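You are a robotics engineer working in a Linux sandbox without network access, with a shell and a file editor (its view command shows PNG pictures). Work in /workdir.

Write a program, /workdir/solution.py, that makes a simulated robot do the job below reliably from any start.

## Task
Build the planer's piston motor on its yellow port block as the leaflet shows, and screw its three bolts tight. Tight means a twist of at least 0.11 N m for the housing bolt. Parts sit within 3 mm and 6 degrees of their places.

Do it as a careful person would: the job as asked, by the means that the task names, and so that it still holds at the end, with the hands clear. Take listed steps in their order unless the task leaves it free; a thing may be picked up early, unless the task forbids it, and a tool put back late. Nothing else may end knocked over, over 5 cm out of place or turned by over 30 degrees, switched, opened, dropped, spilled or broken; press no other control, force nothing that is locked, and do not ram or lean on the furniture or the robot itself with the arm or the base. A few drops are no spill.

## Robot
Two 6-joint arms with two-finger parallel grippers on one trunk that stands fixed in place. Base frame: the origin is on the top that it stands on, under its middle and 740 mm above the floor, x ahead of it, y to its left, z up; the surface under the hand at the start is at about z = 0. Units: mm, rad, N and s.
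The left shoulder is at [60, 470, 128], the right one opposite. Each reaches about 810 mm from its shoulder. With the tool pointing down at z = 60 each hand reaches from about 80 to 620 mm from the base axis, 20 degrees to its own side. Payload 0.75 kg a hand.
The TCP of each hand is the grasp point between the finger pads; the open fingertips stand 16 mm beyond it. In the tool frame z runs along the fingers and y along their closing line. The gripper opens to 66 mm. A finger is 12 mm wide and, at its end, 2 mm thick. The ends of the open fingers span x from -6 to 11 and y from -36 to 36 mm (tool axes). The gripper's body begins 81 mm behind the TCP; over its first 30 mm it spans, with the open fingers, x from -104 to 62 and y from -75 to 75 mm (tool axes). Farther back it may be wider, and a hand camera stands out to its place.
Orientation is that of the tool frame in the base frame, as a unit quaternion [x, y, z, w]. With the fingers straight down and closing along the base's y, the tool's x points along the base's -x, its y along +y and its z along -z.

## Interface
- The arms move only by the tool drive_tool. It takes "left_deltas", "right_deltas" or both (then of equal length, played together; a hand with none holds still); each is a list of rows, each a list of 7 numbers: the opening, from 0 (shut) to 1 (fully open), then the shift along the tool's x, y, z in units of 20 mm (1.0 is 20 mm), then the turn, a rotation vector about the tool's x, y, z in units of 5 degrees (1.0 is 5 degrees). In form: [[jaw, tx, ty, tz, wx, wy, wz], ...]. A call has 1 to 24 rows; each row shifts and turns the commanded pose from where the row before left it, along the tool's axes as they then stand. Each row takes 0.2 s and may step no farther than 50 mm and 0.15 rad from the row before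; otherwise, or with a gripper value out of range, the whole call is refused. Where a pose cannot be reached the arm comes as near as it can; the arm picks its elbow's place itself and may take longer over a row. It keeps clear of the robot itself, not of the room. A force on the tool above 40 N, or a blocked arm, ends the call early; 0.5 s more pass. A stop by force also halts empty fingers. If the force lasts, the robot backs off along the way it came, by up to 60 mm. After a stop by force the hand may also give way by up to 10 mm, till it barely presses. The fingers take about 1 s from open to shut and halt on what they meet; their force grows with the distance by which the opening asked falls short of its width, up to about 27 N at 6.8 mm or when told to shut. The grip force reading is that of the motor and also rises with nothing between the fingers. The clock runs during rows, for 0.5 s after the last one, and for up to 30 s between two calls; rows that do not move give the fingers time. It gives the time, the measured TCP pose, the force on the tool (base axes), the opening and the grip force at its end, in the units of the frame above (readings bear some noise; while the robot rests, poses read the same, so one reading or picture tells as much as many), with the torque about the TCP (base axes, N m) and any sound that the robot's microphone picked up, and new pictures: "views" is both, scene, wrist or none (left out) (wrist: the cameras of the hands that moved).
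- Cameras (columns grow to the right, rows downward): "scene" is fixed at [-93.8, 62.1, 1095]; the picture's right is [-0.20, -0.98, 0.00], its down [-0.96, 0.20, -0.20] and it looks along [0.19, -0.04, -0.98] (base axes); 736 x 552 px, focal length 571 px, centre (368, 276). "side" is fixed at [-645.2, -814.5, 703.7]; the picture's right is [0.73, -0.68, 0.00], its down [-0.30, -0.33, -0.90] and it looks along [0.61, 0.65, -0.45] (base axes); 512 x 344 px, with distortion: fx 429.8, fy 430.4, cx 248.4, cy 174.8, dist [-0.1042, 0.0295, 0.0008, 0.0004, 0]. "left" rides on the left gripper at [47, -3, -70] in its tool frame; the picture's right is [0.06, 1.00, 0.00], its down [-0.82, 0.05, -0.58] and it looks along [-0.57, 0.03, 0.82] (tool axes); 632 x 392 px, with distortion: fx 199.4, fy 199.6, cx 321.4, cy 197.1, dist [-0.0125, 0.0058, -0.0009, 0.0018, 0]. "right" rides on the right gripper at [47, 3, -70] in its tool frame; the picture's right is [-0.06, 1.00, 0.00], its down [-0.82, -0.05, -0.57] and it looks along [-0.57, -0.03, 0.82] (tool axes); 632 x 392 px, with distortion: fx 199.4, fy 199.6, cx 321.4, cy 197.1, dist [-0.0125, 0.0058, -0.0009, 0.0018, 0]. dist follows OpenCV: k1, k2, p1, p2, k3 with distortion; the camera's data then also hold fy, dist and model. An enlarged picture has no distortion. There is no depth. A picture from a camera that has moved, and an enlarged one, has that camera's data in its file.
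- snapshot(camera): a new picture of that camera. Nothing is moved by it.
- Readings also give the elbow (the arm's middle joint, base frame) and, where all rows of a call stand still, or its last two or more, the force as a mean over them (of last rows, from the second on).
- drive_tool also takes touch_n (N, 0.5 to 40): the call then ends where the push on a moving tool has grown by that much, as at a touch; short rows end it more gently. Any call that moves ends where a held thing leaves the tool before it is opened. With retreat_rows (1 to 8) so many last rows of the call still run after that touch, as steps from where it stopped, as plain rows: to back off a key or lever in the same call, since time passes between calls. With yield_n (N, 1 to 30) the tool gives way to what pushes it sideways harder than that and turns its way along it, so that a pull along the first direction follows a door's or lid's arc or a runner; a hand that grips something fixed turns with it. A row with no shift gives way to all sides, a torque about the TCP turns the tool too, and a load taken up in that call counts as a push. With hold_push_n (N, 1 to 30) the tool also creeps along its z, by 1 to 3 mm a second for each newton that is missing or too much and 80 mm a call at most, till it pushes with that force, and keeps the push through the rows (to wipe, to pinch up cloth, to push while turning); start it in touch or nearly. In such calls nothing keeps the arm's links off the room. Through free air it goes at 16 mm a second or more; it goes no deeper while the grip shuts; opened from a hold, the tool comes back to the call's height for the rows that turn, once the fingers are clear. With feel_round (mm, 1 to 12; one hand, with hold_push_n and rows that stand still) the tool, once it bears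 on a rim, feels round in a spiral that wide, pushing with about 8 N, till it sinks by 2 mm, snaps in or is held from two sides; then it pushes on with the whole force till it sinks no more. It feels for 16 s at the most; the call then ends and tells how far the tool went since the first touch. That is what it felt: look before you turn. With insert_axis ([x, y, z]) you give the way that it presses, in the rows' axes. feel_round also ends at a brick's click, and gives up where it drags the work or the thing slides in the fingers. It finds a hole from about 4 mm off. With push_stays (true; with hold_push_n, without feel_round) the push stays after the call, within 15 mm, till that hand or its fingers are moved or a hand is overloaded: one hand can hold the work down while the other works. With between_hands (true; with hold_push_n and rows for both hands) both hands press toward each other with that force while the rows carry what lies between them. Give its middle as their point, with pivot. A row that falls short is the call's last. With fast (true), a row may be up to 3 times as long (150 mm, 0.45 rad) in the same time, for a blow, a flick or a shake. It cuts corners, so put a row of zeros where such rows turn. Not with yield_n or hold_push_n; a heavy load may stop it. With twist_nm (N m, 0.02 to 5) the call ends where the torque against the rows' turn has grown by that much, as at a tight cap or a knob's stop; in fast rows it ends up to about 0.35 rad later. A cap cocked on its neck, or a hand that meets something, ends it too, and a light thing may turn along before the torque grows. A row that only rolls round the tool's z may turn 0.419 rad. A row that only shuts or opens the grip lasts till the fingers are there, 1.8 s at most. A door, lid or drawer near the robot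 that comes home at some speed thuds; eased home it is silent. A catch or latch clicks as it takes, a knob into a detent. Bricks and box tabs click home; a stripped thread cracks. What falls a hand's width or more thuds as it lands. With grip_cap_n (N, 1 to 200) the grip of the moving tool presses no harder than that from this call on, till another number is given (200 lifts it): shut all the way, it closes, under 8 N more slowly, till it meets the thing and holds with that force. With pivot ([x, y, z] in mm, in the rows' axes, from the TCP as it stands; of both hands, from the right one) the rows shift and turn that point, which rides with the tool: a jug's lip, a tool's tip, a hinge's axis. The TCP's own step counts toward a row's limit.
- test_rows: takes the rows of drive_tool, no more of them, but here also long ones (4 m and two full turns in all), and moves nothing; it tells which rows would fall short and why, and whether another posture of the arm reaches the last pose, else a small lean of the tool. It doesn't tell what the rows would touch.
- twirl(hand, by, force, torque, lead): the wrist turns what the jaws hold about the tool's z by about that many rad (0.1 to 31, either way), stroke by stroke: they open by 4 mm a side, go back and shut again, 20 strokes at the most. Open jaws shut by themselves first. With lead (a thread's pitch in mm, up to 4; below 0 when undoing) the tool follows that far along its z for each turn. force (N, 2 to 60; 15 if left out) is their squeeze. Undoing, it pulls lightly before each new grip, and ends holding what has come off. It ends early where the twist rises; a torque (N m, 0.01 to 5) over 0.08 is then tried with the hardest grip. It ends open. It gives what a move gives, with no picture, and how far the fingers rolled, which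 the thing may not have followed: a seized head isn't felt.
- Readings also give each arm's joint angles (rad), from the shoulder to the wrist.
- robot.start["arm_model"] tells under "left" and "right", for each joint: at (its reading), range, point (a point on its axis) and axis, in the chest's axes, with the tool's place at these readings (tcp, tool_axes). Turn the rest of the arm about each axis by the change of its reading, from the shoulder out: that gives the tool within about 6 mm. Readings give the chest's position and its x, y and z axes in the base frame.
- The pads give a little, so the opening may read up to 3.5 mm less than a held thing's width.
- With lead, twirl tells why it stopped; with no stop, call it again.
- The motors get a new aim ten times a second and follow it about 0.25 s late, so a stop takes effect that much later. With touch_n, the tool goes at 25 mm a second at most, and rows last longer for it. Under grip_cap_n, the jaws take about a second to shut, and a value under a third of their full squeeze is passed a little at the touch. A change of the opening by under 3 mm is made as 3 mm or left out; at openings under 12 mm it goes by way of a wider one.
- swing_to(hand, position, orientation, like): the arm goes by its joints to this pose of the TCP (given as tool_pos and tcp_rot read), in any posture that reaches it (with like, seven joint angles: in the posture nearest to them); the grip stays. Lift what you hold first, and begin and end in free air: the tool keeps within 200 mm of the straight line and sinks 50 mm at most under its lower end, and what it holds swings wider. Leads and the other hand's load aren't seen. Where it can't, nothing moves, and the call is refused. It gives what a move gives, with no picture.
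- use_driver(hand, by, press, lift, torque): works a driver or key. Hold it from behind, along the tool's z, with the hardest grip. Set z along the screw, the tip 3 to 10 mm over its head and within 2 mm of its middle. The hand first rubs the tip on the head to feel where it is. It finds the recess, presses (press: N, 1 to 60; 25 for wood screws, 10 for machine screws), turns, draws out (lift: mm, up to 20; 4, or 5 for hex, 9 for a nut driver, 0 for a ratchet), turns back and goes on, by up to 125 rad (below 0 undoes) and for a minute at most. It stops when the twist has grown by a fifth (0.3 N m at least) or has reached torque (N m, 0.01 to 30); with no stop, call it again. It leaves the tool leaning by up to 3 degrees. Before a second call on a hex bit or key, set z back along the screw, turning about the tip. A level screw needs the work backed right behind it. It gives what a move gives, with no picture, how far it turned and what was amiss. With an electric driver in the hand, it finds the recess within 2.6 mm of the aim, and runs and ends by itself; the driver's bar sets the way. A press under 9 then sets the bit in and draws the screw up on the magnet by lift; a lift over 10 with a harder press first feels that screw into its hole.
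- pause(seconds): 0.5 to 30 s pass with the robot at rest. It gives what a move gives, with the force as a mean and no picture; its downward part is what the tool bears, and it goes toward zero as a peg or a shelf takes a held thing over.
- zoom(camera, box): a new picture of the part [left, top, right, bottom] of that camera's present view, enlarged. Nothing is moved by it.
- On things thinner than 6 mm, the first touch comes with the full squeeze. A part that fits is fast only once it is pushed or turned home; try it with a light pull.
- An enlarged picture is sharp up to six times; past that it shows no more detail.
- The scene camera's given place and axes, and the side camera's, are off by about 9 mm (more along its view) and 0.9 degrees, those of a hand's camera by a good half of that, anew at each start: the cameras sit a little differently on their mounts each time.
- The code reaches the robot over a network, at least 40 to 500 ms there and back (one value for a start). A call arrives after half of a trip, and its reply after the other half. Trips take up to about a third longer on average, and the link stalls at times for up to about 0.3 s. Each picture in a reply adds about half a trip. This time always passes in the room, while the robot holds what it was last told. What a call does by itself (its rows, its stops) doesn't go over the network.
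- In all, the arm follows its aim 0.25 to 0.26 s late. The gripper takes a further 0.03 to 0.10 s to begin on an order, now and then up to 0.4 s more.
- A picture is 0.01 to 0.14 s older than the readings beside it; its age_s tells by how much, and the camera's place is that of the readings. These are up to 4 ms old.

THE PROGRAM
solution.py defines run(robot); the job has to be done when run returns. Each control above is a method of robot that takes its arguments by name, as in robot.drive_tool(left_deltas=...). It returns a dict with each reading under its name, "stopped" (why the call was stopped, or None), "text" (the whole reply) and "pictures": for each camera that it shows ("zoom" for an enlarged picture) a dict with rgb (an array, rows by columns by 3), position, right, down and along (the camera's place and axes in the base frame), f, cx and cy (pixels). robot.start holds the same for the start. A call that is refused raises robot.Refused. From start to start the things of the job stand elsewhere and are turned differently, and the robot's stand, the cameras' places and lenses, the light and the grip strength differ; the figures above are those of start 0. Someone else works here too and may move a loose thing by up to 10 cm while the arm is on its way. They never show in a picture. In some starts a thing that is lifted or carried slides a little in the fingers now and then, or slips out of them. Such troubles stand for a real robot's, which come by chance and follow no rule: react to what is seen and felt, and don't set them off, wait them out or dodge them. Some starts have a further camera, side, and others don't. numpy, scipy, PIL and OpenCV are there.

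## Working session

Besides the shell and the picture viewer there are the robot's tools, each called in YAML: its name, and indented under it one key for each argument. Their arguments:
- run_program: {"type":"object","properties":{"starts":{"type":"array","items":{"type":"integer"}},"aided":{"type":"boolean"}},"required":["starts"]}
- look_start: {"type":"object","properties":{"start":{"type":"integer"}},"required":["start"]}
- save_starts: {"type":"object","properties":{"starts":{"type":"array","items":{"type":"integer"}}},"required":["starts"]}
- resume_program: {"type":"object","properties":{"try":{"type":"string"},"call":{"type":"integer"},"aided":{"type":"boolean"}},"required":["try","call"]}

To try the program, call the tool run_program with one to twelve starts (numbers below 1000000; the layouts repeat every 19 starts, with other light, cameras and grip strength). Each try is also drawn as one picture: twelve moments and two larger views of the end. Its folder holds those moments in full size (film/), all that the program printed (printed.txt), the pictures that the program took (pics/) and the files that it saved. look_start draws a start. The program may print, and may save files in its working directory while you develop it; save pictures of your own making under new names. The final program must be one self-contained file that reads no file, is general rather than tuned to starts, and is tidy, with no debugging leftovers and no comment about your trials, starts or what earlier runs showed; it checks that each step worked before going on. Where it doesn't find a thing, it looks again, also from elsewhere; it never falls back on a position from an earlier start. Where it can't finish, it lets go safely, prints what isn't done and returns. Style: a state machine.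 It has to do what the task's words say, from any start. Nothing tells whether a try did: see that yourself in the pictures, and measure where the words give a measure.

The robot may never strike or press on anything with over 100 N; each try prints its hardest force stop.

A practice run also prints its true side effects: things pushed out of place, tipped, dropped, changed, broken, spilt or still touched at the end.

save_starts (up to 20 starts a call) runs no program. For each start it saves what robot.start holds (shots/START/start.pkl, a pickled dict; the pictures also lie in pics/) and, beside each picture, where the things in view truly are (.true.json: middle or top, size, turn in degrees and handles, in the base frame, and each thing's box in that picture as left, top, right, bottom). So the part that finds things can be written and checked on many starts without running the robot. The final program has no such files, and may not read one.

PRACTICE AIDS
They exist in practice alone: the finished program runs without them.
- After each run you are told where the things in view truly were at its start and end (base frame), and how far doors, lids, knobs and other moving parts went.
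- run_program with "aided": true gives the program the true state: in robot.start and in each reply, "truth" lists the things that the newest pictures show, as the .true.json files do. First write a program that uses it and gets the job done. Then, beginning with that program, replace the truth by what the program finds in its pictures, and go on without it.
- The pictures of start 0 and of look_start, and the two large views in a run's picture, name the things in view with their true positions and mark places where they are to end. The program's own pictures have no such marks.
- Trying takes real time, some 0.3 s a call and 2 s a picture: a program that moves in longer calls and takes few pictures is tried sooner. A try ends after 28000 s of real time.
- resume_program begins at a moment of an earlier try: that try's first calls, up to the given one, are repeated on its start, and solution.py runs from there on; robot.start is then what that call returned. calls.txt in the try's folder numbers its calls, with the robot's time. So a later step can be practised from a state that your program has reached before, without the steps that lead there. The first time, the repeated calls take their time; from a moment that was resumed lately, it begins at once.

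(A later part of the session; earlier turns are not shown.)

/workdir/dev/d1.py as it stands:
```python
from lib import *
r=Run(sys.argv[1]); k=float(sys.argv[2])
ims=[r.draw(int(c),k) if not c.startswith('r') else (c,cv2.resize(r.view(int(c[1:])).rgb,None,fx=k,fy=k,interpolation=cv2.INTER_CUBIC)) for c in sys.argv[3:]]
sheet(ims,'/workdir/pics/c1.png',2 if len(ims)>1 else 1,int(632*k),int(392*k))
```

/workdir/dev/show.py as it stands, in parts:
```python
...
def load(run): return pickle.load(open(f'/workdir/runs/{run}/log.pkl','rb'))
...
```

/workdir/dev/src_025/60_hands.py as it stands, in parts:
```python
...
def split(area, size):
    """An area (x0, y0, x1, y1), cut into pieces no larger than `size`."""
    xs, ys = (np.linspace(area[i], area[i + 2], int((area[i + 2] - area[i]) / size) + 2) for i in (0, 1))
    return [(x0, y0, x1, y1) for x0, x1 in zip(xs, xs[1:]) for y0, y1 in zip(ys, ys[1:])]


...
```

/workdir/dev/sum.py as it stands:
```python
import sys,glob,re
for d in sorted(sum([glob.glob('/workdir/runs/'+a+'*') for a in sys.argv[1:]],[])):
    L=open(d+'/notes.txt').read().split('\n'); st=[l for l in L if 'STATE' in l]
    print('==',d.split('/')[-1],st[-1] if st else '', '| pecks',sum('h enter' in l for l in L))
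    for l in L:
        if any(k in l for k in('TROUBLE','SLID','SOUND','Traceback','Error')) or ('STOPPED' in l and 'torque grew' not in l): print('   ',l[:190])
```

run_program:
  starts: [19,21,22,23,24,25,26,27]
  aided: true

```text
start 19: the program ran to its end; ended at 2005 s after 1089 calls; force stops 0; side effects: none; picture: runs/026_start19/film.png
truly, at the start (base frame, mm): valve plate middle [75.0, 145.0, 16.0], turned -70.0 degrees; cylinder barrel middle [175.0, 179.0, 24.0], turned -86.0 degrees; ball guide middle [295.0, 129.0, 7.0], turned -108.0 degrees; piston retainer middle [75.0, 235.0, 15.0], turned -90.0 degrees; motor piston middle [59.0, -169.0, 29.0], turned -90.0 degrees; motor piston middle [59.0, -215.0, 29.0], turned -90.0 degrees; motor piston middle [59.0, -261.0, 29.0], turned -90.0 degrees; motor piston middle [105.0, -169.0, 29.0], turned -90.0 degrees; motor piston middle [105.0, -215.0, 29.0], turned -90.0 degrees; motor piston middle [105.0, -261.0, 29.0], turned -90.0 degrees; motor piston middle [151.0, -169.0, 29.0], turned -90.0 degrees; motor piston middle [151.0, -215.0, 29.0], turned -90.0 degrees; motor piston middle [151.0, -261.0, 29.0], turned -90.0 degrees; drive shaft middle [250.0, -166.0, 58.0], turned -90.0 degrees; thrust plate middle [75.0, 325.0, 16.0], turned -90.0 degrees; motor housing middle [210.0, 320.0, 49.0], turned -80.0 degrees
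truly, at the end (base frame, mm): valve plate middle [210.0, 0.0, 51.0], turned -90.0 degrees; cylinder barrel middle [210.0, 0.0, 77.0], turned -90.0 degrees; ball guide middle [210.0, 0.0, 100.0], turned -110.0 degrees; piston retainer middle [210.0, 0.0, 103.0], turned -90.0 degrees; motor piston middle [214.0, 22.0, 85.0], turned -89.0 degrees; motor piston middle [226.0, 14.0, 85.0], turned -92.0 degrees; motor piston middle [232.0, 1.0, 85.0], turned -96.0 degrees; motor piston middle [199.0, 19.0, 85.0], turned -95.0 degrees; motor piston middle [226.0, -14.0, 85.0], turned -96.0 degrees; motor piston middle [213.0, -21.0, 85.0], turned -96.0 degrees; drive shaft middle [210.0, 0.0, 108.0], turned -93.0 degrees; thrust plate middle [210.0, 1.0, 112.0], turned -89.0 degrees; motor housing middle [218.0, 0.0, 93.0], turned -91.0 degrees; housing bolt middle [257.0, 0.0, 85.0], turned -113.0 degrees; housing bolt middle [186.0, 41.0, 85.0], turned -127.0 degrees; housing bolt middle [187.0, -41.0, 85.0], turned -91.0 degrees
Trouble: the fingers missed the bolt's head
Trouble: the fingers missed the bolt's head
Trouble: the fingers missed the bolt's head
Trouble: the fingers missed the bolt's head
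The motor is built and its bolts are tight.
calls 1089 wall 2420 cpu 182

start 21: the program ran to its end; ended at 1861 s after 1009 calls; force stops 0; side effects: none; picture: runs/026_start21/film.png
truly, at the start (base frame, mm): valve plate middle [75.0, 145.0, 16.0], turned -70.0 degrees; cylinder barrel middle [161.0, 146.0, 24.0], turned -96.0 degrees; ball guide middle [236.0, 163.0, 7.0], turned -112.0 degrees; piston retainer middle [75.0, 235.0, 15.0], turned -90.0 degrees; motor piston middle [59.0, -169.0, 29.0], turned -90.0 degrees; motor piston middle [59.0, -215.0, 29.0], turned -90.0 degrees; motor piston middle [59.0, -261.0, 29.0], turned -90.0 degrees; motor piston middle [105.0, -169.0, 29.0], turned -90.0 degrees; motor piston middle [105.0, -215.0, 29.0], turned -90.0 degrees; motor piston middle [105.0, -261.0, 29.0], turned -90.0 degrees; motor piston middle [151.0, -169.0, 29.0], turned -90.0 degrees; motor piston middle [151.0, -215.0, 29.0], turned -90.0 degrees; motor piston middle [151.0, -261.0, 29.0], turned -90.0 degrees; drive shaft middle [250.0, -166.0, 58.0], turned -90.0 degrees; thrust plate middle [75.0, 325.0, 16.0], turned -90.0 degrees; motor housing middle [286.0, 265.0, 49.0], turned -102.0 degrees
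truly, at the end (base frame, mm): cylinder barrel middle [210.0, 0.0, 77.0], turned -86.0 degrees; ball guide middle [210.0, 0.0, 100.0], turned -92.0 degrees; piston retainer middle [210.0, 0.0, 103.0], turned -86.0 degrees; motor piston middle [212.0, 22.0, 85.0], turned -85.0 degrees; motor piston middle [225.0, 16.0, 85.0], turned -55.0 degrees; motor piston middle [231.0, 2.0, 85.0], turned -93.0 degrees; motor piston middle [190.0, -9.0, 85.0], turned -78.0 degrees; motor piston middle [189.0, 6.0, 85.0], turned -96.0 degrees; motor piston middle [198.0, 18.0, 85.0], turned -91.0 degrees; motor piston middle [227.0, -12.0, 85.0], turned -96.0 degrees; motor piston middle [215.0, -21.0, 85.0], turned -88.0 degrees; motor piston middle [201.0, -19.0, 85.0], turned -82.0 degrees; drive shaft middle [210.0, 0.0, 108.0], turned -84.0 degrees; thrust plate middle [210.0, 0.0, 112.0], turned -91.0 degrees; motor housing middle [218.0, 0.0, 93.0], turned -90.0 degrees; housing bolt middle [257.0, 0.0, 85.0], turned -100.0 degrees
Trouble: the housing bolt is held up
Trouble: the housing bolt does not reach its seat
Trouble: the fingers missed the bolt's head
The motor is built and its bolts are tight.
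calls 1009 wall 2226 cpu 174

start 22: the program ran to its end; ended at 1283 s after 739 calls; force stops 0; side effects: none; picture: runs/026_start22/film.png
truly, at the start (base frame, mm): valve plate middle [75.0, 145.0, 16.0], turned -70.0 degrees; cylinder barrel middle [174.0, 146.0, 24.0], turned -76.0 degrees; ball guide middle [307.0, 158.0, 7.0], turned -117.0 degrees; piston retainer middle [75.0, 235.0, 15.0], turned -90.0 degrees; motor piston middle [59.0, -169.0, 29.0], turned -90.0 degrees; motor piston middle [59.0, -215.0, 29.0], turned -90.0 degrees; motor piston middle [59.0, -261.0, 29.0], turned -90.0 degrees; motor piston middle [105.0, -169.0, 29.0], turned -90.0 degrees; motor piston middle [105.0, -215.0, 29.0], turned -90.0 degrees; motor piston middle [105.0, -261.0, 29.0], turned -90.0 degrees; motor piston middle [151.0, -169.0, 29.0], turned -90.0 degrees; motor piston middle [151.0, -215.0, 29.0], turned -90.0 degrees; motor piston middle [151.0, -261.0, 29.0], turned -90.0 degrees; drive shaft middle [250.0, -166.0, 58.0], turned -90.0 degrees; thrust plate middle [75.0, 325.0, 16.0], turned -90.0 degrees; motor housing middle [290.0, 276.0, 49.0], turned -80.0 degrees
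truly, at the end (base frame, mm): valve plate middle [210.0, 0.0, 51.0], turned -90.0 degrees; cylinder barrel middle [210.0, 0.0, 77.0], turned -89.0 degrees; ball guide middle [210.0, 0.0, 100.0], turned -118.0 degrees; piston retainer middle [210.0, 0.0, 103.0], turned -88.0 degrees; motor piston middle [213.0, 21.0, 85.0], turned -94.0 degrees; motor piston middle [226.0, 14.0, 85.0], turned -95.0 degrees; motor piston middle [232.0, 0.0, 85.0], turned -95.0 degrees; motor piston middle [190.0, -8.0, 85.0], turned -97.0 degrees; motor piston middle [190.0, 7.0, 85.0], turned -98.0 degrees; motor piston middle [198.0, 18.0, 85.0], turned -95.0 degrees; motor piston middle [227.0, -14.0, 85.0], turned -96.0 degrees; motor piston middle [214.0, -22.0, 85.0], turned -92.0 degrees; motor piston middle [200.0, -19.0, 85.0], turned -98.0 degrees; drive shaft middle [250.0, -166.0, 58.0], turned -90.0 degrees; thrust plate middle [75.0, 325.0, 16.0], turned -90.0 degrees; motor housing middle [290.0, 276.0, 49.0], turned -80.0 degrees
Trouble: the piston does not reach its seat
Trouble: the drive shaft is not where it was
Trouble: the drive shaft is nowhere to be seen
Trouble: the drive shaft is not where it was
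Trouble: the drive shaft is nowhere to be seen
Trouble: the drive shaft is nowhere to be seen
Trouble: the drive shaft is nowhere to be seen
Trouble: the drive shaft is nowhere to be seen
Not fitted: drive shaft, thrust plate, motor housing, housing bolt, housing bolt, housing bolt
Bolts not tight: 3
calls 739 wall 1542 cpu 110

start 23: the program ran to its end; ended at 1017 s after 599 calls; force stops 0; side effects: none; picture: runs/026_start23/film.png
truly, at the start (base frame, mm): valve plate middle [75.0, 145.0, 16.0], turned -70.0 degrees; cylinder barrel middle [165.0, 177.0, 24.0], turned -84.0 degrees; ball guide middle [237.0, 138.0, 7.0], turned -82.0 degrees; piston retainer middle [75.0, 235.0, 15.0], turned -90.0 degrees; motor piston middle [59.0, -169.0, 29.0], turned -90.0 degrees; motor piston middle [59.0, -215.0, 29.0], turned -90.0 degrees; motor piston middle [59.0, -261.0, 29.0], turned -90.0 degrees; motor piston middle [105.0, -169.0, 29.0], turned -90.0 degrees; motor piston middle [105.0, -215.0, 29.0], turned -90.0 degrees; motor piston middle [105.0, -261.0, 29.0], turned -90.0 degrees; motor piston middle [151.0, -169.0, 29.0], turned -90.0 degrees; motor piston middle [151.0, -215.0, 29.0], turned -90.0 degrees; motor piston middle [151.0, -261.0, 29.0], turned -90.0 degrees; drive shaft middle [250.0, -166.0, 58.0], turned -90.0 degrees; thrust plate middle [75.0, 325.0, 16.0], turned -90.0 degrees; motor housing middle [255.0, 313.0, 49.0], turned -98.0 degrees
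truly, at the end (base frame, mm): cylinder barrel middle [210.0, 0.0, 77.0], turned -89.0 degrees; ball guide middle [210.0, 0.0, 100.0], turned -79.0 degrees; piston retainer middle [209.0, 0.0, 103.0], turned -89.0 degrees; motor piston middle [213.0, 21.0, 85.0], turned -95.0 degrees; motor piston middle [226.0, 14.0, 85.0], turned -90.0 degrees; motor piston middle [231.0, 1.0, 85.0], turned -96.0 degrees; motor piston middle [190.0, -8.0, 85.0], turned -94.0 degrees; motor piston middle [189.0, 7.0, 85.0], turned -98.0 degrees; motor piston middle [199.0, 19.0, 85.0], turned -91.0 degrees; motor piston middle [227.0, -14.0, 85.0], turned -99.0 degrees; motor piston middle [214.0, -21.0, 85.0], turned -94.0 degrees; motor piston middle [199.0, -19.0, 85.0], turned -95.0 degrees; drive shaft middle [250.0, -166.0, 58.0], turned -90.0 degrees; thrust plate middle [75.0, 325.0, 16.0], turned -90.0 degrees; motor housing middle [255.0, 313.0, 49.0], turned -98.0 degrees; housing bolt middle [250.0, -212.0, 54.0], turned -90.0 degrees
Trouble: the drive shaft is not where it was
Trouble: the drive shaft is nowhere to be seen
Trouble: the drive shaft is not where it was
Trouble: the drive shaft is nowhere to be seen
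Trouble: the drive shaft is not where it was
Trouble: the drive shaft is nowhere to be seen
Trouble: the drive shaft is not where it was
Not fitted: drive shaft, thrust plate, motor housing, housing bolt, housing bolt, housing bolt
Bolts not tight: 3
calls 599 wall 1271 cpu 102

start 24: the program ran to its end; ended at 2237 s after 1204 calls; force stops 0; side effects: none; picture: runs/026_start24/film.png
truly, at the start (base frame, mm): valve plate middle [75.0, 145.0, 16.0], turned -70.0 degrees; cylinder barrel middle [192.0, 155.0, 24.0], turned -79.0 degrees; ball guide middle [280.0, 202.0, 7.0], turned -82.0 degrees; piston retainer middle [75.0, 235.0, 15.0], turned -90.0 degrees; motor piston middle [59.0, -169.0, 29.0], turned -90.0 degrees; motor piston middle [59.0, -215.0, 29.0], turned -90.0 degrees; motor piston middle [59.0, -261.0, 29.0], turned -90.0 degrees; motor piston middle [105.0, -169.0, 29.0], turned -90.0 degrees; motor piston middle [105.0, -215.0, 29.0], turned -90.0 degrees; motor piston middle [105.0, -261.0, 29.0], turned -90.0 degrees; motor piston middle [151.0, -169.0, 29.0], turned -90.0 degrees; motor piston middle [151.0, -215.0, 29.0], turned -90.0 degrees; motor piston middle [151.0, -261.0, 29.0], turned -90.0 degrees; drive shaft middle [250.0, -166.0, 58.0], turned -90.0 degrees; thrust plate middle [75.0, 325.0, 16.0], turned -90.0 degrees; motor housing middle [301.0, 310.0, 49.0], turned -55.0 degrees
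truly, at the end (base frame, mm): valve plate middle [210.0, 0.0, 51.0], turned -90.0 degrees; cylinder barrel middle [210.0, 0.0, 77.0], turned -90.0 degrees; ball guide middle [210.0, 0.0, 100.0], turned -80.0 degrees; piston retainer middle [210.0, 0.0, 103.0], turned -90.0 degrees; motor piston middle [199.0, -19.0, 85.0], turned -85.0 degrees; motor piston middle [213.0, -21.0, 85.0], turned -93.0 degrees; motor piston middle [226.0, -14.0, 85.0], turned -94.0 degrees; motor piston middle [199.0, 18.0, 85.0], turned -94.0 degrees; motor piston middle [190.0, 7.0, 85.0], turned -96.0 degrees; motor piston middle [190.0, -7.0, 85.0], turned -93.0 degrees; motor piston middle [231.0, 0.0, 85.0], turned -97.0 degrees; motor piston middle [226.0, 13.0, 85.0], turned -85.0 degrees; motor piston middle [213.0, 21.0, 85.0], turned -91.0 degrees; drive shaft middle [210.0, 0.0, 108.0], turned -90.0 degrees; thrust plate middle [210.0, -1.0, 112.0], turned -87.0 degrees; motor housing middle [218.0, 0.0, 93.0], turned -90.0 degrees
Trouble: the piston does not reach its seat
Trouble: the piston does not reach its seat
Trouble: the fingers missed the housing bolt
Trouble: the fingers missed the housing bolt
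Trouble: the fingers missed the housing bolt
Trouble: the fingers missed the housing bolt
Trouble: the fingers missed the housing bolt
Trouble: the fingers missed the housing bolt
Trouble: the fingers missed the housing bolt
Trouble: the fingers missed the bolt's head
Trouble: the fingers missed the bolt's head
The motor is built and its bolts are tight.
calls 1204 wall 2662 cpu 192

start 25: the program ran to its end; ended at 2023 s after 1070 calls; force stops 0; side effects: none; picture: runs/026_start25/film.png
truly, at the start (base frame, mm): valve plate middle [75.0, 145.0, 16.0], turned -70.0 degrees; cylinder barrel middle [185.0, 140.0, 24.0], turned -82.0 degrees; ball guide middle [183.0, 206.0, 7.0], turned -90.0 degrees; piston retainer middle [75.0, 235.0, 15.0], turned -90.0 degrees; motor piston middle [59.0, -169.0, 29.0], turned -90.0 degrees; motor piston middle [59.0, -215.0, 29.0], turned -90.0 degrees; motor piston middle [59.0, -261.0, 29.0], turned -90.0 degrees; motor piston middle [105.0, -169.0, 29.0], turned -90.0 degrees; motor piston middle [105.0, -215.0, 29.0], turned -90.0 degrees; motor piston middle [105.0, -261.0, 29.0], turned -90.0 degrees; motor piston middle [151.0, -169.0, 29.0], turned -90.0 degrees; motor piston middle [151.0, -215.0, 29.0], turned -90.0 degrees; motor piston middle [151.0, -261.0, 29.0], turned -90.0 degrees; drive shaft middle [250.0, -166.0, 58.0], turned -90.0 degrees; thrust plate middle [75.0, 325.0, 16.0], turned -90.0 degrees; motor housing middle [276.0, 256.0, 49.0], turned -86.0 degrees
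truly, at the end (base frame, mm): cylinder barrel middle [210.0, 0.0, 77.0], turned -88.0 degrees; ball guide middle [210.0, 0.0, 100.0], turned -88.0 degrees; piston retainer middle [210.0, 0.0, 103.0], turned -89.0 degrees; motor piston middle [213.0, 21.0, 85.0], turned -91.0 degrees; motor piston middle [226.0, 14.0, 85.0], turned -92.0 degrees; motor piston middle [232.0, 0.0, 85.0], turned -96.0 degrees; motor piston middle [190.0, -8.0, 85.0], turned -92.0 degrees; motor piston middle [190.0, 7.0, 85.0], turned -93.0 degrees; motor piston middle [199.0, 18.0, 85.0], turned -93.0 degrees; motor piston middle [227.0, -13.0, 85.0], turned -95.0 degrees; motor piston middle [214.0, -22.0, 85.0], turned -89.0 degrees; motor piston middle [200.0, -19.0, 85.0], turned -91.0 degrees; drive shaft middle [210.0, 0.0, 108.0], turned -89.0 degrees; thrust plate middle [211.0, 0.0, 112.0], turned -90.0 degrees; motor housing middle [218.0, 0.0, 93.0], turned -91.0 degrees; housing bolt middle [257.0, 0.0, 85.0], turned -82.0 degrees
Trouble: the thrust plate does not reach its seat
Trouble: the fingers missed the housing bolt
Trouble: the fingers missed the housing bolt
Trouble: the fingers missed the bolt's head
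The motor is built and its bolts are tight.
calls 1070 wall 2370 cpu 179

start 26: the program ran to its end; ended at 419 s after 253 calls; force stops 0; side effects: none; picture: runs/026_start26/film.png
truly, at the start (base frame, mm): valve plate middle [75.0, 145.0, 16.0], turned -70.0 degrees; cylinder barrel middle [194.0, 166.0, 24.0], turned -78.0 degrees; ball guide middle [263.0, 166.0, 7.0], turned -84.0 degrees; piston retainer middle [75.0, 235.0, 15.0], turned -90.0 degrees; motor piston middle [59.0, -169.0, 29.0], turned -90.0 degrees; motor piston middle [59.0, -215.0, 29.0], turned -90.0 degrees; motor piston middle [59.0, -261.0, 29.0], turned -90.0 degrees; motor piston middle [105.0, -169.0, 29.0], turned -90.0 degrees; motor piston middle [105.0, -215.0, 29.0], turned -90.0 degrees; motor piston middle [105.0, -261.0, 29.0], turned -90.0 degrees; motor piston middle [151.0, -169.0, 29.0], turned -90.0 degrees; motor piston middle [151.0, -215.0, 29.0], turned -90.0 degrees; motor piston middle [151.0, -261.0, 29.0], turned -90.0 degrees; drive shaft middle [250.0, -166.0, 58.0], turned -90.0 degrees; thrust plate middle [75.0, 325.0, 16.0], turned -90.0 degrees; motor housing middle [314.0, 314.0, 49.0], turned -95.0 degrees
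truly, at the end (base frame, mm): valve plate middle [210.0, 0.0, 51.0], turned -90.0 degrees; cylinder barrel middle [210.0, 0.0, 77.0], turned -90.0 degrees; ball guide middle [209.0, 0.0, 100.0], turned -82.0 degrees; piston retainer middle [209.0, 0.0, 103.0], turned -91.0 degrees; motor piston middle [59.0, -169.0, 29.0], turned -90.0 degrees; motor piston middle [-18.0, -231.0, 7.0], turned -64.0 degrees; motor piston middle [231.0, 0.0, 85.0], turned -93.0 degrees; motor piston middle [105.0, -169.0, 29.0], turned -90.0 degrees; motor piston middle [105.0, -215.0, 29.0], turned -90.0 degrees; motor piston middle [105.0, -261.0, 29.0], turned -90.0 degrees; motor piston middle [151.0, -169.0, 29.0], turned -90.0 degrees; motor piston middle [151.0, -215.0, 29.0], turned -90.0 degrees; motor piston middle [151.0, -261.0, 29.0], turned -90.0 degrees; drive shaft middle [250.0, -166.0, 58.0], turned -90.0 degrees; thrust plate middle [75.0, 325.0, 16.0], turned -90.0 degrees; motor housing middle [314.0, 314.0, 49.0], turned -95.0 degrees
Trouble: stopped in row 7 (right hand): the held thing left the tool; the commanded pose is now the measured one
Trouble: stopped in row 10 (right hand): the held thing left the tool; the commanded pose is now the measured one
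Trouble: the piston is not where it was
Trouble: the piston is not where it was
Trouble: the piston is not where it was
Trouble: the piston is not where it was
Trouble: the piston is not where it was
Trouble: the piston is not where it was
Not fitted: piston, piston, piston, piston, piston, piston, piston, piston, drive shaft, thrust plate, motor housing, housing bolt, housing bolt, housing bolt
Bolts not tight: 3
calls 253 wall 519 cpu 61

start 27: the program ran to its end; ended at 1930 s after 996 calls; force stops 0; side effects: none; picture: runs/026_start27/film.png
truly, at the start (base frame, mm): valve plate middle [75.0, 145.0, 16.0], turned -70.0 degrees; cylinder barrel middle [199.0, 162.0, 24.0], turned -87.0 degrees; ball guide middle [266.0, 154.0, 7.0], turned -113.0 degrees; piston retainer middle [75.0, 239.0, 15.0], turned -89.0 degrees; motor piston middle [59.0, -169.0, 29.0], turned -90.0 degrees; motor piston middle [59.0, -215.0, 29.0], turned -90.0 degrees; motor piston middle [59.0, -261.0, 29.0], turned -90.0 degrees; motor piston middle [105.0, -169.0, 29.0], turned -90.0 degrees; motor piston middle [105.0, -215.0, 29.0], turned -90.0 degrees; motor piston middle [105.0, -261.0, 29.0], turned -90.0 degrees; motor piston middle [151.0, -169.0, 29.0], turned -90.0 degrees; motor piston middle [151.0, -215.0, 29.0], turned -90.0 degrees; motor piston middle [151.0, -261.0, 29.0], turned -90.0 degrees; drive shaft middle [250.0, -166.0, 58.0], turned -90.0 degrees; thrust plate middle [75.0, 325.0, 16.0], turned -90.0 degrees; motor housing middle [295.0, 296.0, 49.0], turned -66.0 degrees
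truly, at the end (base frame, mm): valve plate middle [210.0, 0.0, 51.0], turned -90.0 degrees; cylinder barrel middle [210.0, 0.0, 77.0], turned -90.0 degrees; ball guide middle [210.0, 0.0, 100.0], turned -121.0 degrees; piston retainer middle [210.0, 0.0, 103.0], turned -91.0 degrees; motor piston middle [214.0, 22.0, 85.0], turned -91.0 degrees; motor piston middle [226.0, 14.0, 85.0], turned -95.0 degrees; motor piston middle [232.0, 0.0, 85.0], turned -97.0 degrees; motor piston middle [190.0, -7.0, 85.0], turned -96.0 degrees; motor piston middle [190.0, 8.0, 85.0], turned -100.0 degrees; motor piston middle [199.0, 19.0, 85.0], turned -94.0 degrees; motor piston middle [226.0, -14.0, 85.0], turned -97.0 degrees; motor piston middle [214.0, -21.0, 85.0], turned -93.0 degrees; motor piston middle [199.0, -18.0, 85.0], turned -95.0 degrees; drive shaft middle [210.0, 0.0, 108.0], turned -92.0 degrees; thrust plate middle [210.0, 0.0, 112.0], turned -90.0 degrees; motor housing middle [219.0, 0.0, 93.0], turned -90.0 degrees
Trouble: the piston does not reach its seat
Trouble: the fingers missed the bolt's head
Trouble: the housing bolt is not where it was
The motor is built and its bolts are tight.
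calls 996 wall 2200 cpu 176
```

```bash
cd /workdir; python3 dev/sum.py 026 | cut -c1-150; ls runs/026_start22/pics | wc -l; du -sh runs/026_start19
```

```text
== 026_start19 [1087] STATE finish None 0 t=1998 | pecks 66
    [205] SLID piston [ 4.49  0.21 -2.27] [-0.03  3.73 -0.26]
    [567] SLID housing bolt [ 2.17  0.2  -0.27] [-0.07  1.39  0.15]
    [598] SLID housing bolt [ 1.85 -0.03 -0.31] [ 0.02  1.16 -0.09]
    [623] SLID housing bolt [-0.32  0.36  1.54] [-0.23  0.41  0.17]
    [626] SLID housing bolt [ 2.08  0.09 -0.27] [-0.05  1.35 -0.11]
    [767] TROUBLE tighten housing bolt 0 Trouble("the fingers missed the bolt's head")
    [807] TROUBLE tighten housing bolt 0 Trouble("the fingers missed the bolt's head")
    [998] TROUBLE tighten housing bolt 0 Trouble("the fingers missed the bolt's head")
    [1020] TROUBLE tighten housing bolt 0 Trouble("the fingers missed the bolt's head")
== 026_start21 [1007] STATE finish None 0 t=1853 | pecks 70
    [440] SLID drive shaft [-1.59 -0.15 -0.14] [ 0.07 -0.98  0.01]
    [530] SLID housing bolt [ 0.48 -1.06  1.45] [ 0.03  2.31 -0.17]
    [543] SLID housing bolt [-1.63  0.11  0.54] [-0.1  -0.94 -0.13]
    [563] SLID housing bolt [ 1.73  0.32 -0.13] [-0.16  1.1   0.31]
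    [578] SLID housing bolt [-1.54  0.13  0.31] [ 0.   -0.97  0.12]
    [610] TROUBLE fit housing bolt 1 Trouble('the housing bolt is held up')
    [614] SLID housing bolt [ 2.96  0.05 -0.66] [-0.02  1.87 -0.  ]
    [631] SLID housing bolt [-1.58 -0.21  1.04] [ 0.08 -0.73 -0.13]
    [631] TROUBLE fit housing bolt 1 Trouble('the housing bolt does not reach its seat')
    [635] SLID housing bolt [ 2.78 -0.33 -1.01] [ 0.13  1.62 -0.38]
    [645] SLID housing bolt [-2.07  0.15  1.  ] [-0.05 -1.13  0.16]
    [697] TROUBLE tighten housing bolt 0 Trouble("the fingers missed the bolt's head")
== 026_start22 [737] STATE finish drive shaft 6 t=1276 | pecks 48
    [63] SLID valve plate [ 0.24 -0.02 -0.07] [0.18 4.31 0.  ]
    [91] SLID cylinder barrel [ 2.77  0.07 -0.07] [-0.14  5.47 -0.39]
    [178] SLID piston [-1.52 -0.08  0.58] [ 0.03 -1.35  0.02]
    [292] TROUBLE fit piston 12 Trouble('the piston does not reach its seat')
    [503] TROUBLE fetch drive shaft 6 Trouble('the drive shaft is not where it was')
    [547] TROUBLE find drive shaft 6 Trouble('the drive shaft is nowhere to be seen')
    [555] TROUBLE fetch drive shaft 6 Trouble('the drive shaft is not where it was')
    [599] TROUBLE find drive shaft 6 Trouble('the drive shaft is nowhere to be seen')
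    [645] TROUBLE find drive shaft 6 Trouble('the drive shaft is nowhere to be seen')
    [691] TROUBLE find drive shaft 6 Trouble('the drive shaft is nowhere to be seen')
    [737] TROUBLE find drive shaft 6 Trouble('the drive shaft is nowhere to be seen')
== 026_start23 [598] STATE finish drive shaft 6 t=1011 | pecks 44
    [442] TROUBLE fetch drive shaft 6 Trouble('the drive shaft is not where it was')
    [486] TROUBLE find drive shaft 6 Trouble('the drive shaft is nowhere to be seen')
    [494] TROUBLE fetch drive shaft 6 Trouble('the drive shaft is not where it was')
    [538] TROUBLE find drive shaft 6 Trouble('the drive shaft is nowhere to be seen')
    [546] TROUBLE fetch drive shaft 6 Trouble('the drive shaft is not where it was')
    [590] TROUBLE find drive shaft 6 Trouble('the drive shaft is nowhere to be seen')
    [598] TROUBLE fetch drive shaft 6 Trouble('the drive shaft is not where it was')
== 026_start24 [1202] STATE finish None 0 t=2225 | pecks 74
    [218] TROUBLE fit piston 14 Trouble('the piston does not reach its seat')
    [359] SLID piston [-1.63  0.18 -0.19] [-0.29 -2.11 -0.14]
    [463] SLID piston [ 3.68  0.02 -2.57] [ 0.1   2.8  -0.33]
    [463] TROUBLE fit piston 7 Trouble('the piston does not reach its seat')
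    [467] SLID piston [-5.32 -0.18  2.65] [ 0.15 -4.72  0.01]
    [578] SLID motor housing [0.19 1.52 0.01] [-1.14  0.14  0.25]
    [617] TROUBLE fetch housing bolt 3 Trouble('the fingers missed the housing bolt')
    [632] TROUBLE fetch housing bolt 3 Trouble('the fingers missed the housing bolt')
    [647] TROUBLE fetch housing bolt 3 Trouble('the fingers missed the housing bolt')
    [662] TROUBLE fetch housing bolt 3 Trouble('the fingers missed the housing bolt')
    [680] SLID housing bolt [ 2.76  0.3  -0.39] [-0.17  1.68  0.14]
    [712] TROUBLE fetch housing bolt 2 Trouble('the fingers missed the housing bolt')
    [725] TROUBLE fetch housing bolt 2 Trouble('the fingers missed the housing bolt')
    [743] SLID housing bolt [ 3.    0.58 -0.35] [-0.23  1.91  0.87]
    [766] TROUBLE fetch housing bolt 1 Trouble('the fingers missed the housing bolt')
    [781] SLID housing bolt [-3.26 -0.94 -2.41] [ 0.21  0.2  -1.04]
    [784] SLID housing bolt [5.19 0.24 3.9 ] [-0.21  4.67  0.13]
    [868] TROUBLE tighten housing bolt 0 Trouble("the fingers missed the bolt's head")
    [1074] TROUBLE tighten housing bolt 0 Trouble("the fingers missed the bolt's head")
== 026_start25 [1068] STATE finish None 0 t=2015 | pecks 70
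    [86] SLID cylinder barrel [ 1.55 -0.   -0.08] [-0.01  2.81 -0.16]
    [513] SLID thrust plate [ 0.46 -0.02 -0.27] [ 0.04  8.1  -0.29]
    [513] TROUBLE fit thrust plate 5 Trouble('the thrust plate does not reach its seat')
    [600] TROUBLE fetch housing bolt 3 Trouble('the fingers missed the housing bolt')
    [612] TROUBLE fetch housing bolt 3 Trouble('the fingers missed the housing bolt')
    [627] SLID housing bolt [ 1.19 -0.27  1.59] [-0.17  3.1   0.16]
    [630] SLID housing bolt [ 1.93  0.47 -1.21] [-0.18  0.97  0.42]
    [671] SLID housing bolt [ 2.71  0.5  -0.16] [-0.24  1.77  0.28]
    [698] SLID housing bolt [-0.97  1.09  1.63] [-0.5   0.43 -0.07]
    [701] SLID housing bolt [ 2.14  0.25 -0.48] [-0.16  1.31  0.06]
    [905] TROUBLE tighten housing bolt 0 Trouble("the fingers missed the bolt's head")
== 026_start26 [251] STATE finish piston 14 t=411 | pecks 12
    [158] drive_tool STOPPED stopped in row 7 (right hand): the held thing left the tool; the commanded pose is now the measured one
    [158] TROUBLE fetch piston 15 Trouble('stopped in row 7 (right hand): the held thing left the tool; the commanded pose is now the measured one')
    [203] drive_tool STOPPED stopped in row 10 (right hand): the held thing left the tool; the commanded pose is now the measured one
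    [203] TROUBLE fetch piston 14 Trouble('stopped in row 10 (right hand): the held thing left the tool; the commanded pose is now the measured one')
    [211] TROUBLE fetch piston 14 Trouble('the piston is not where it was')
    [219] TROUBLE fetch piston 14 Trouble('the piston is not where it was')
    [227] TROUBLE fetch piston 14 Trouble('the piston is not where it was')
    [235] TROUBLE fetch piston 14 Trouble('the piston is not where it was')
    [243] TROUBLE fetch piston 14 Trouble('the piston is not where it was')
    [251] TROUBLE fetch piston 14 Trouble('the piston is not where it was')
== 026_start27 [994] STATE finish None 0 t=1917 | pecks 70
    [373] SLID piston [ 2.77 -0.01 -2.12] [0.1  1.74 0.07]
    [373] TROUBLE fit piston 8 Trouble('the piston does not reach its seat')
    [377] SLID piston [-4.33  0.23  2.13] [-0.28 -3.59 -0.28]
    [391] SLID piston [-1.85 -0.06 -0.28] [ 0.06 -2.3   0.28]
    [554] SLID housing bolt [-1.94  0.09  0.81] [-0.01 -1.04 -0.11]
    [571] SLID housing bolt [ 1.83  0.17 -0.04] [0.   1.24 0.27]
    [613] SLID housing bolt [-2.21  0.04  1.18] [-0.04 -1.12 -0.03]
    [757] TROUBLE tighten housing bolt 0 Trouble("the fingers missed the bolt's head")
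    [955] TROUBLE tighten housing bolt 0 Trouble('the housing bolt is not where it was')
488
140M	runs/026_start19
```

```bash
cd /workdir && for s in 19 22 23 24; do echo == $s; awk -F'[][]' '$2>=8 && $2<=42' runs/026_start$s/notes.txt | grep -v "truth\| mv " | grep "stand\|shaft\|bolt" | cut -c1-140; done
```

```text
== 19
[11]    fit bolt stand       f 910 sup 0.68 n  572 d [-1.47 -0.48  4.07] [0.03 1.02 0.3 ] chi 1.5 cpu 0.35
[11]    fit bolt stand       f 910 sup 0.22 n  572 d [ 0.38  0.19 -3.87] [-0.05  0.07  0.18] chi 0.5 cpu 0.34
[11]    fit bolt stand       f 910 sup 0.21 n  572 d [ 0.6  -1.33 -4.61] [0.19 0.05 0.07] chi 0.9 cpu 0.34
[11]    at bolt stand [ 257.59 -235.55    0.03] 0.2
[27]    fit bolt stand       f 379 sup 0.65 n  561 d [1.3  1.31 1.83] [0.4  0.14 0.09] chi 1.1 cpu 0.22
[29]    fit bolt stand       f 377 sup 0.70 n  381 d [-0.36 -0.51  0.37] [-0.13  0.02 -0.03] chi 0.4 cpu 0.23
[30]    fit drive shaft      f 404 sup 0.47 n  294 d [ 0.6   0.4  -0.24] [ 0.07 -0.78  0.01] chi 0.6 cpu 0.08
[30]    fit drive shaft      f 404 sup 0.45 n  414 d [2.99 4.73 0.31] [ 3.65 -1.7  -0.39] chi 3.3 cpu 0.05
[30]    fit housing bolt     f 404 sup 0.58 n  522 d [-0.17  2.77 -1.01] [ 1.31 -0.27 -0.68] chi 1.4 cpu 0.22
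[30]    fit housing bolt     f 404 sup 0.55 n  426 d [ 0.46 -0.27 -0.93] [ 1.   -0.72 -1.69] chi 1.2 cpu 0.22
[30]    fit housing bolt     f 404 sup 0.57 n  355 d [-1.   -1.52 -0.59] [ 0.22 -0.04  0.79] chi 1.5 cpu 0.17
[40]    at bolt stand [ 253.44 -234.46    0.14] 0.2
[40]    at drive shaft [ 253.51 -164.26    4.07] 0.0
[40]    at housing bolt [ 253.45 -209.77    3.98] -0.6
[40]    at housing bolt [ 254.09 -255.92    3.91] -1.4
[40]    at housing bolt [ 253.09 -302.93    3.93] 1.2
== 22
[11]    fit bolt stand       f 920 sup 0.62 n  572 d [ 2.38 -0.09  2.29] [-0.07 -0.85 -0.44] chi 1.6 cpu 0.33
[11]    fit bolt stand       f 920 sup 0.21 n  573 d [ 0.56 -0.89  0.1 ] [-0.04 -0.27  0.57] chi 0.7 cpu 0.33
[11]    fit bolt stand       f 920 sup 0.21 n  569 d [-0.62 -0.3  -0.44] [ 0.12  0.18 -1.58] chi 1.0 cpu 0.34
[11]    at bolt stand [ 252.71 -227.52    0.02] -179.1
[27]    fit bolt stand       f 379 sup 0.58 n  561 d [-2.17 -2.26  1.53] [-0.45 -0.32  0.05] chi 1.5 cpu 0.25
[29]    fit bolt stand       f 377 sup 0.64 n  404 d [0.76 0.9  0.53] [ 0.22 -0.03 -0.01] chi 0.6 cpu 0.23
[30]    fit drive shaft      f 404 sup 0.54 n  387 d [ 3.47  3.1  -3.3 ] [ 2.36 -2.12 -0.24] chi 3.7 cpu 0.04
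[30]    fit drive shaft      f 404 sup 0.40 n  287 d [ 0.55 -0.07 -0.32] [ 0.09 -0.77 -0.03] chi 0.6 cpu 0.07
[30]    fit housing bolt     f 404 sup 0.49 n  452 d [-0.87 -0.65 -1.41] [-0.25  0.98  1.06] chi 1.3 cpu 0.20
[30]    fit housing bolt     f 404 sup 0.51 n  524 d [ 0.97 -1.56 -1.15] [-0.96  0.33 -2.12] chi 1.5 cpu 0.23
[30]    fit housing bolt     f 404 sup 0.22 n  199 d [-0.29  0.05  0.02] [-0.16  1.7   3.32] chi 1.1 cpu 0.21
[40]    at bolt stand [ 249.63 -234.8     0.14] -179.5
[40]    at drive shaft [ 250.73 -302.55    4.02] -179.4
[40]    at housing bolt [ 250.54 -256.74    3.9 ] -178.4
[40]    at housing bolt [ 249.36 -210.16    3.87] 178.5
[40]    at housing bolt [ 249.18 -164.56    4.06] -179.4
== 23
[11]    fit bolt stand       f 901 sup 0.68 n  572 d [-1.89  1.03  3.35] [0.02 1.14 0.07] chi 1.7 cpu 0.34
[11]    fit bolt stand       f 901 sup 0.24 n  572 d [ 0.86 -0.38  0.89] [ 0.03  0.33 -0.01] chi 0.6 cpu 0.34
[11]    fit bolt stand       f 901 sup 0.44 n  572 d [ 1.66 -0.96  2.17] [ 0.19 -1.    1.2 ] chi 1.7 cpu 0.34
[11]    at bolt stand [ 246.66 -226.04    0.03] -0.1
[27]    fit bolt stand       f 368 sup 0.65 n  560 d [ 1.3   0.43 -0.88] [0.06 0.44 0.15] chi 1.3 cpu 0.26
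[29]    fit bolt stand       f 371 sup 0.68 n  387 d [-0.83 -0.5   0.72] [-0.16  0.05 -0.06] chi 0.7 cpu 0.24
[30]    fit drive shaft      f 400 sup 0.40 n  285 d [ 0.67  0.35 -0.24] [ 0.25 -0.86  0.  ] chi 0.7 cpu 0.07
[30]    fit drive shaft      f 400 sup 0.48 n  418 d [2.13 5.25 1.26] [ 3.89 -1.08 -0.44] chi 3.3 cpu 0.04
[30]    fit housing bolt     f 400 sup 0.53 n  441 d [-0.8  -1.79 -1.27] [-0.79  0.93 -0.27] chi 1.4 cpu 0.21
[30]    fit housing bolt     f 400 sup 0.52 n  525 d [ 0.63 -1.1  -1.05] [-1.11  0.44 -1.38] chi 1.4 cpu 0.23
[30]    fit housing bolt     f 400 sup 0.21 n  150 d [-0.79  0.23  0.06] [ -0.45   1.83 -10.69] chi 1.4 cpu 0.20
[40]    at bolt stand [ 253.21 -237.28    0.13] 179.9
[40]    at drive shaft [ 253.76 -304.14    4.02] -179.8
[40]    at housing bolt [ 253.85 -258.26    3.91] 179.6
[40]    at housing bolt [ 253.32 -211.86    3.86] 178.6
[40]    at housing bolt [ 253.31 -166.14    4.04] -179.8
== 24
[11]    fit bolt stand       f 933 sup 0.45 n  569 d [ 0.12 -0.75 -2.18] [ 0.32  0.95 -0.06] chi 1.3 cpu 0.36
[11]    fit bolt stand       f 933 sup 0.71 n  572 d [-2.04 -0.71  3.57] [ 0.09  0.98 -0.77] chi 1.7 cpu 0.37
[11]    fit bolt stand       f 933 sup 0.43 n  569 d [-0.2  -0.36 -2.99] [ 0.05  0.83 -0.13] chi 1.0 cpu 0.35
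[11]    fit bolt stand       f 933 sup 0.40 n  570 d [-1.22  1.18 -7.13] [-0.05  0.69 -0.22] chi 1.4 cpu 0.35
[11]    at bolt stand [ 265.37 -240.3     0.02] -0.9
[27]    fit bolt stand       f 380 sup 0.62 n  555 d [ 0.07 -0.19  1.65] [0.31 0.04 0.16] chi 0.9 cpu 0.24
[29]    fit bolt stand       f 381 sup 0.71 n  383 d [-0.63 -0.74  0.61] [-0.12  0.04  0.01] chi 0.5 cpu 0.23
[30]    fit drive shaft      f 411 sup 0.42 n  296 d [ 0.03 -0.34 -0.37] [-0.05 -0.38 -0.02] chi 0.4 cpu 0.08
[30]    fit drive shaft      f 411 sup 0.40 n  421 d [3.69 4.44 0.23] [ 3.15 -2.04 -0.35] chi 3.2 cpu 0.05
[30]    fit housing bolt     f 411 sup 0.57 n  517 d [-0.41  2.13 -1.3 ] [ 1.19 -0.18 -0.71] chi 1.4 cpu 0.24
[30]    fit housing bolt     f 411 sup 0.53 n  407 d [ 0.02 -0.84 -1.09] [ 0.58 -0.37 -0.77] chi 1.1 cpu 0.24
[30]    fit housing bolt     f 411 sup 0.56 n  361 d [-1.32 -1.56 -0.88] [-0.05  0.36  0.23] chi 1.6 cpu 0.19
[40]    at bolt stand [ 249.58 -237.86    0.15] -1.0
[40]    at drive shaft [ 250.89 -169.01    4.07] -1.4
[40]    at housing bolt [ 249.97 -214.34    3.95] -1.8
[40]    at housing bolt [ 248.81 -260.81    3.88] -1.7
[40]    at housing bolt [ 246.99 -307.48    3.85] -0.7
```

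```bash
cd /workdir && python3 dev/d1.py 026_start22 1 r27 r29 30 r30
```

```text
(no output)
```

View /workdir/pics/c1.png

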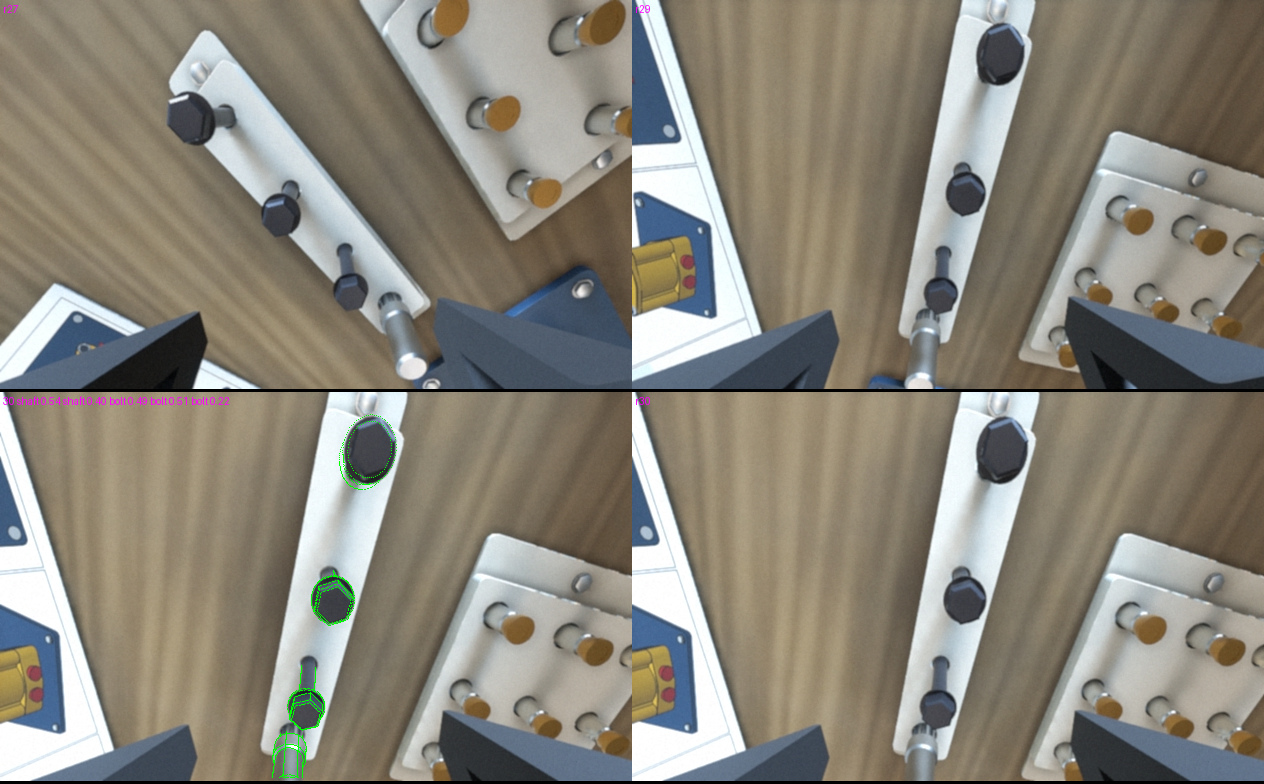

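```bash
cd /workdir && awk -F'[][]' '$2>=604 && $2<=636' runs/026_start24/notes.txt | cut -c1-150; cat > /tmp/a.py <<'E'
import pickle,sys,re
for s in (19,21,24,25,27):
    L,F=pickle.load(open('/workdir/runs/026_start%d/log.pkl'%s,'rb')); by={e[0]:e for e in L}
    for l in open('/workdir/runs/026_start%d/notes.txt'%s):
        if 'missed' in l:
            c=int(l[1:l.index(']')]); r=by[c][4]; print(s,c,r['right_grip_width'],r['right_grasp_force'],r['time'],by[c-1][4].get('time'),l.split()[2])
E
python3 /tmp/a.py
```

```text
[604]   mv l n 6 dq [   0  -12 -132    1  144   -3] mm [-1.4  0.9  4.1] tcp [208.1   1.6 194.8] contact
[604] STATE check motor housing 4 t=1048
[605]    fit port block       f 363 sup 0.79 n  209 d [ 0.02 -0.23  0.12] [-0.08  0.03  0.05] chi 0.4 cpu 0.09
[605]    fit motor housing    f 363 sup 0.64 n  687 d [-0.68  0.14  0.07] [-0.41 -0.17 -0.07] chi 0.9 cpu 0.55
[605] PLACED motor housing [-0.58  0.12 -0.02] [-0.38 -0.12 -0.14]
[605] STATE fetch housing bolt 3 t=1048
[607]   mv l n 22 dq [-1270  -577   563    14   180  -121] mm [-1.4 -1.4 -0.2] tcp [348.6 468.6 239.8] 
[608]   mv r n 14 dq [ 844    7  247  145 -416 -755] mm [-1.4 -1.   0.5] tcp [ 247.8 -217.7  167.5] 
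[609]    fit bolt stand       f 491 sup 0.85 n  217 d [-1.92  1.17  0.83] [-0.35  0.17  0.18] chi 1.1 cpu 0.32
[609]    fit housing bolt     f 491 sup 0.56 n  521 d [ 0.31  1.19 -1.65] [ 0.28 -0.46  0.07] chi 1.7 cpu 0.08
[610]   mv r n 3 dq [  12   47   82    4 -128  -13] mm [-2.2 -0.9 -1.6] tcp [ 247.  -217.4  129.2] 
[611]    fit housing bolt     f 627 sup 0.63 n  537 d [ 0.14  1.08 -0.76] [ 0.58 -0.24  0.44] chi 1.4 cpu 0.08
[612]   mv r n 1 dq [  0  12   0  -2 -13   0] mm [0.8 0.4 2.2] tcp [ 249.7 -216.3  128. ] 
[613]   mv r n 2 dq [ -3  21  27  12 -38 -20] mm [-0.9 -0.6 -1.9] tcp [ 248.1 -217.3  112.7] 
[614]    fit housing bolt     f 585 sup 0.60 n  507 d [ 0.38  0.63 -0.36] [ 0.39 -0.17  0.32] chi 1.3 cpu 0.08
[615]   mv r n 1 dq [ 0  0  0  0 -7  0] mm [0.5 0.9 0.3] tcp [ 249.1 -215.8  113.2] 
[616]   mv r n 1 dq [ 0  0  0 -3  5  0] mm [-0.1  0.4  0. ] tcp [ 248.6 -216.4  113.1] 
[617] TROUBLE fetch housing bolt 3 Trouble('the fingers missed the housing bolt')
[617] STATE recover housing bolt 3 t=1071
[619]   mv r n 3 dq [  0 -41 -74 -10 113  20] mm [ 0.4 -0.1 -1.1] tcp [ 249.1 -216.4  144.4] contact
[620] STATE find housing bolt 3 t=1075
[621]    fit housing bolt     f 488 sup 0.62 n  531 d [-0.1   0.78  0.04] [ 0.78 -0.21 10.15] chi 1.0 cpu 0.22
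[621] STATE fetch housing bolt 3 t=1075
[622]   mv r n 4 dq [ -22   -1  -76   29  107 -204] mm [ 0.2 -0.2 -1.4] tcp [ 249.3 -217.2  165.3] 
[623]    fit bolt stand       f 494 sup 0.80 n  217 d [-0.77 -0.96  0.93] [-0.17  0.07 -0.  ] chi 1.4 cpu 0.08
[623]    fit housing bolt     f 494 sup 0.62 n  507 d [-0.12  0.28 -0.72] [0.13 0.08 0.11] chi 0.7 cpu 0.08
[624]   mv r n 3 dq [   1   38   83   11 -115  -21] mm [-0.3 -1.  -1.9] tcp [ 248.9 -217.7  128.3] 
[625]    fit housing bolt     f 638 sup 0.64 n  507 d [ 0.04  0.57 -0.05] [0.24 0.01 0.06] chi 0.6 cpu 0.08
[626]   mv r n 1 dq [  0   0  11   5 -21   0] mm [-0.6  0.1  0.1] tcp [ 248.6 -216.9  125.5] 
[627]   mv r n 2 dq [  2  21  19  -3 -34  -9] mm [-0.4 -1.1 -2.4] tcp [ 248.9 -217.7  111.5] 
[628]    fit housing bolt     f 594 sup 0.58 n  506 d [ 0.27  0.02 -0.15] [0.06 0.03 0.19] chi 0.8 cpu 0.08
[629]   mv r n 1 dq [ 0  0 -5  0  2  0] mm [0.3 0.3 1.5] tcp [ 249.6 -216.6  114.3] 
[630]   mv r n 1 dq [ 0  0  6  2 -7  0] mm [-1.  -1.6 -1.6] tcp [ 248.1 -218.2  111.2] 
[631]   mv r n 1 dq [ 0  0 -5  0  0  0] mm [-0.3 -0.4 -0.9] tcp [ 249.  -217.3  111.9] 
[632] TROUBLE fetch housing bolt 3 Trouble('the fingers missed the housing bolt')
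[632] STATE recover housing bolt 3 t=1091
[634]   mv r n 3 dq [  0 -42 -76 -12 116  25] mm [ 2.1  0.2 -1.2] tcp [ 251.5 -216.6  144.3] contact
[635] STATE find housing bolt 3 t=1095
[636]    fit housing bolt     f 494 sup 0.61 n  520 d [0.26 0.1  0.11] [0.07 0.09 0.04] chi 0.1 cpu 0.23
[636] STATE fetch housing bolt 3 t=1095
19 767 15.5 33.4 1349.4 1348.4 tighten
19 807 15.4 33.2 1429.5 1428.3 tighten
19 998 15.5 32.7 1837.0 1836.0 tighten
19 1020 0.0 22.6 1869.8 1868.5 tighten
21 697 15.5 33.1 1200.5 1199.5 tighten
24 617 15.4 33.2 1071.3 1070.2 fetch
24 632 15.4 32.3 1090.8 1089.7 fetch
24 647 15.4 33.0 1110.0 1109.0 fetch
24 662 15.4 32.3 1129.6 None fetch
24 712 15.4 33.8 1209.4 1208.4 fetch
24 725 15.4 33.2 1225.7 None fetch
24 766 15.4 32.9 1291.3 1290.3 fetch
24 868 15.4 32.4 1498.7 1497.7 tighten
24 1074 15.4 32.9 1945.0 1943.9 tighten
25 600 15.7 28.8 1048.5 1047.3 fetch
25 612 15.7 28.5 1063.3 None fetch
25 905 15.5 29.2 1666.8 1665.7 tighten
27 757 15.4 33.0 1401.6 1400.6 tighten
```

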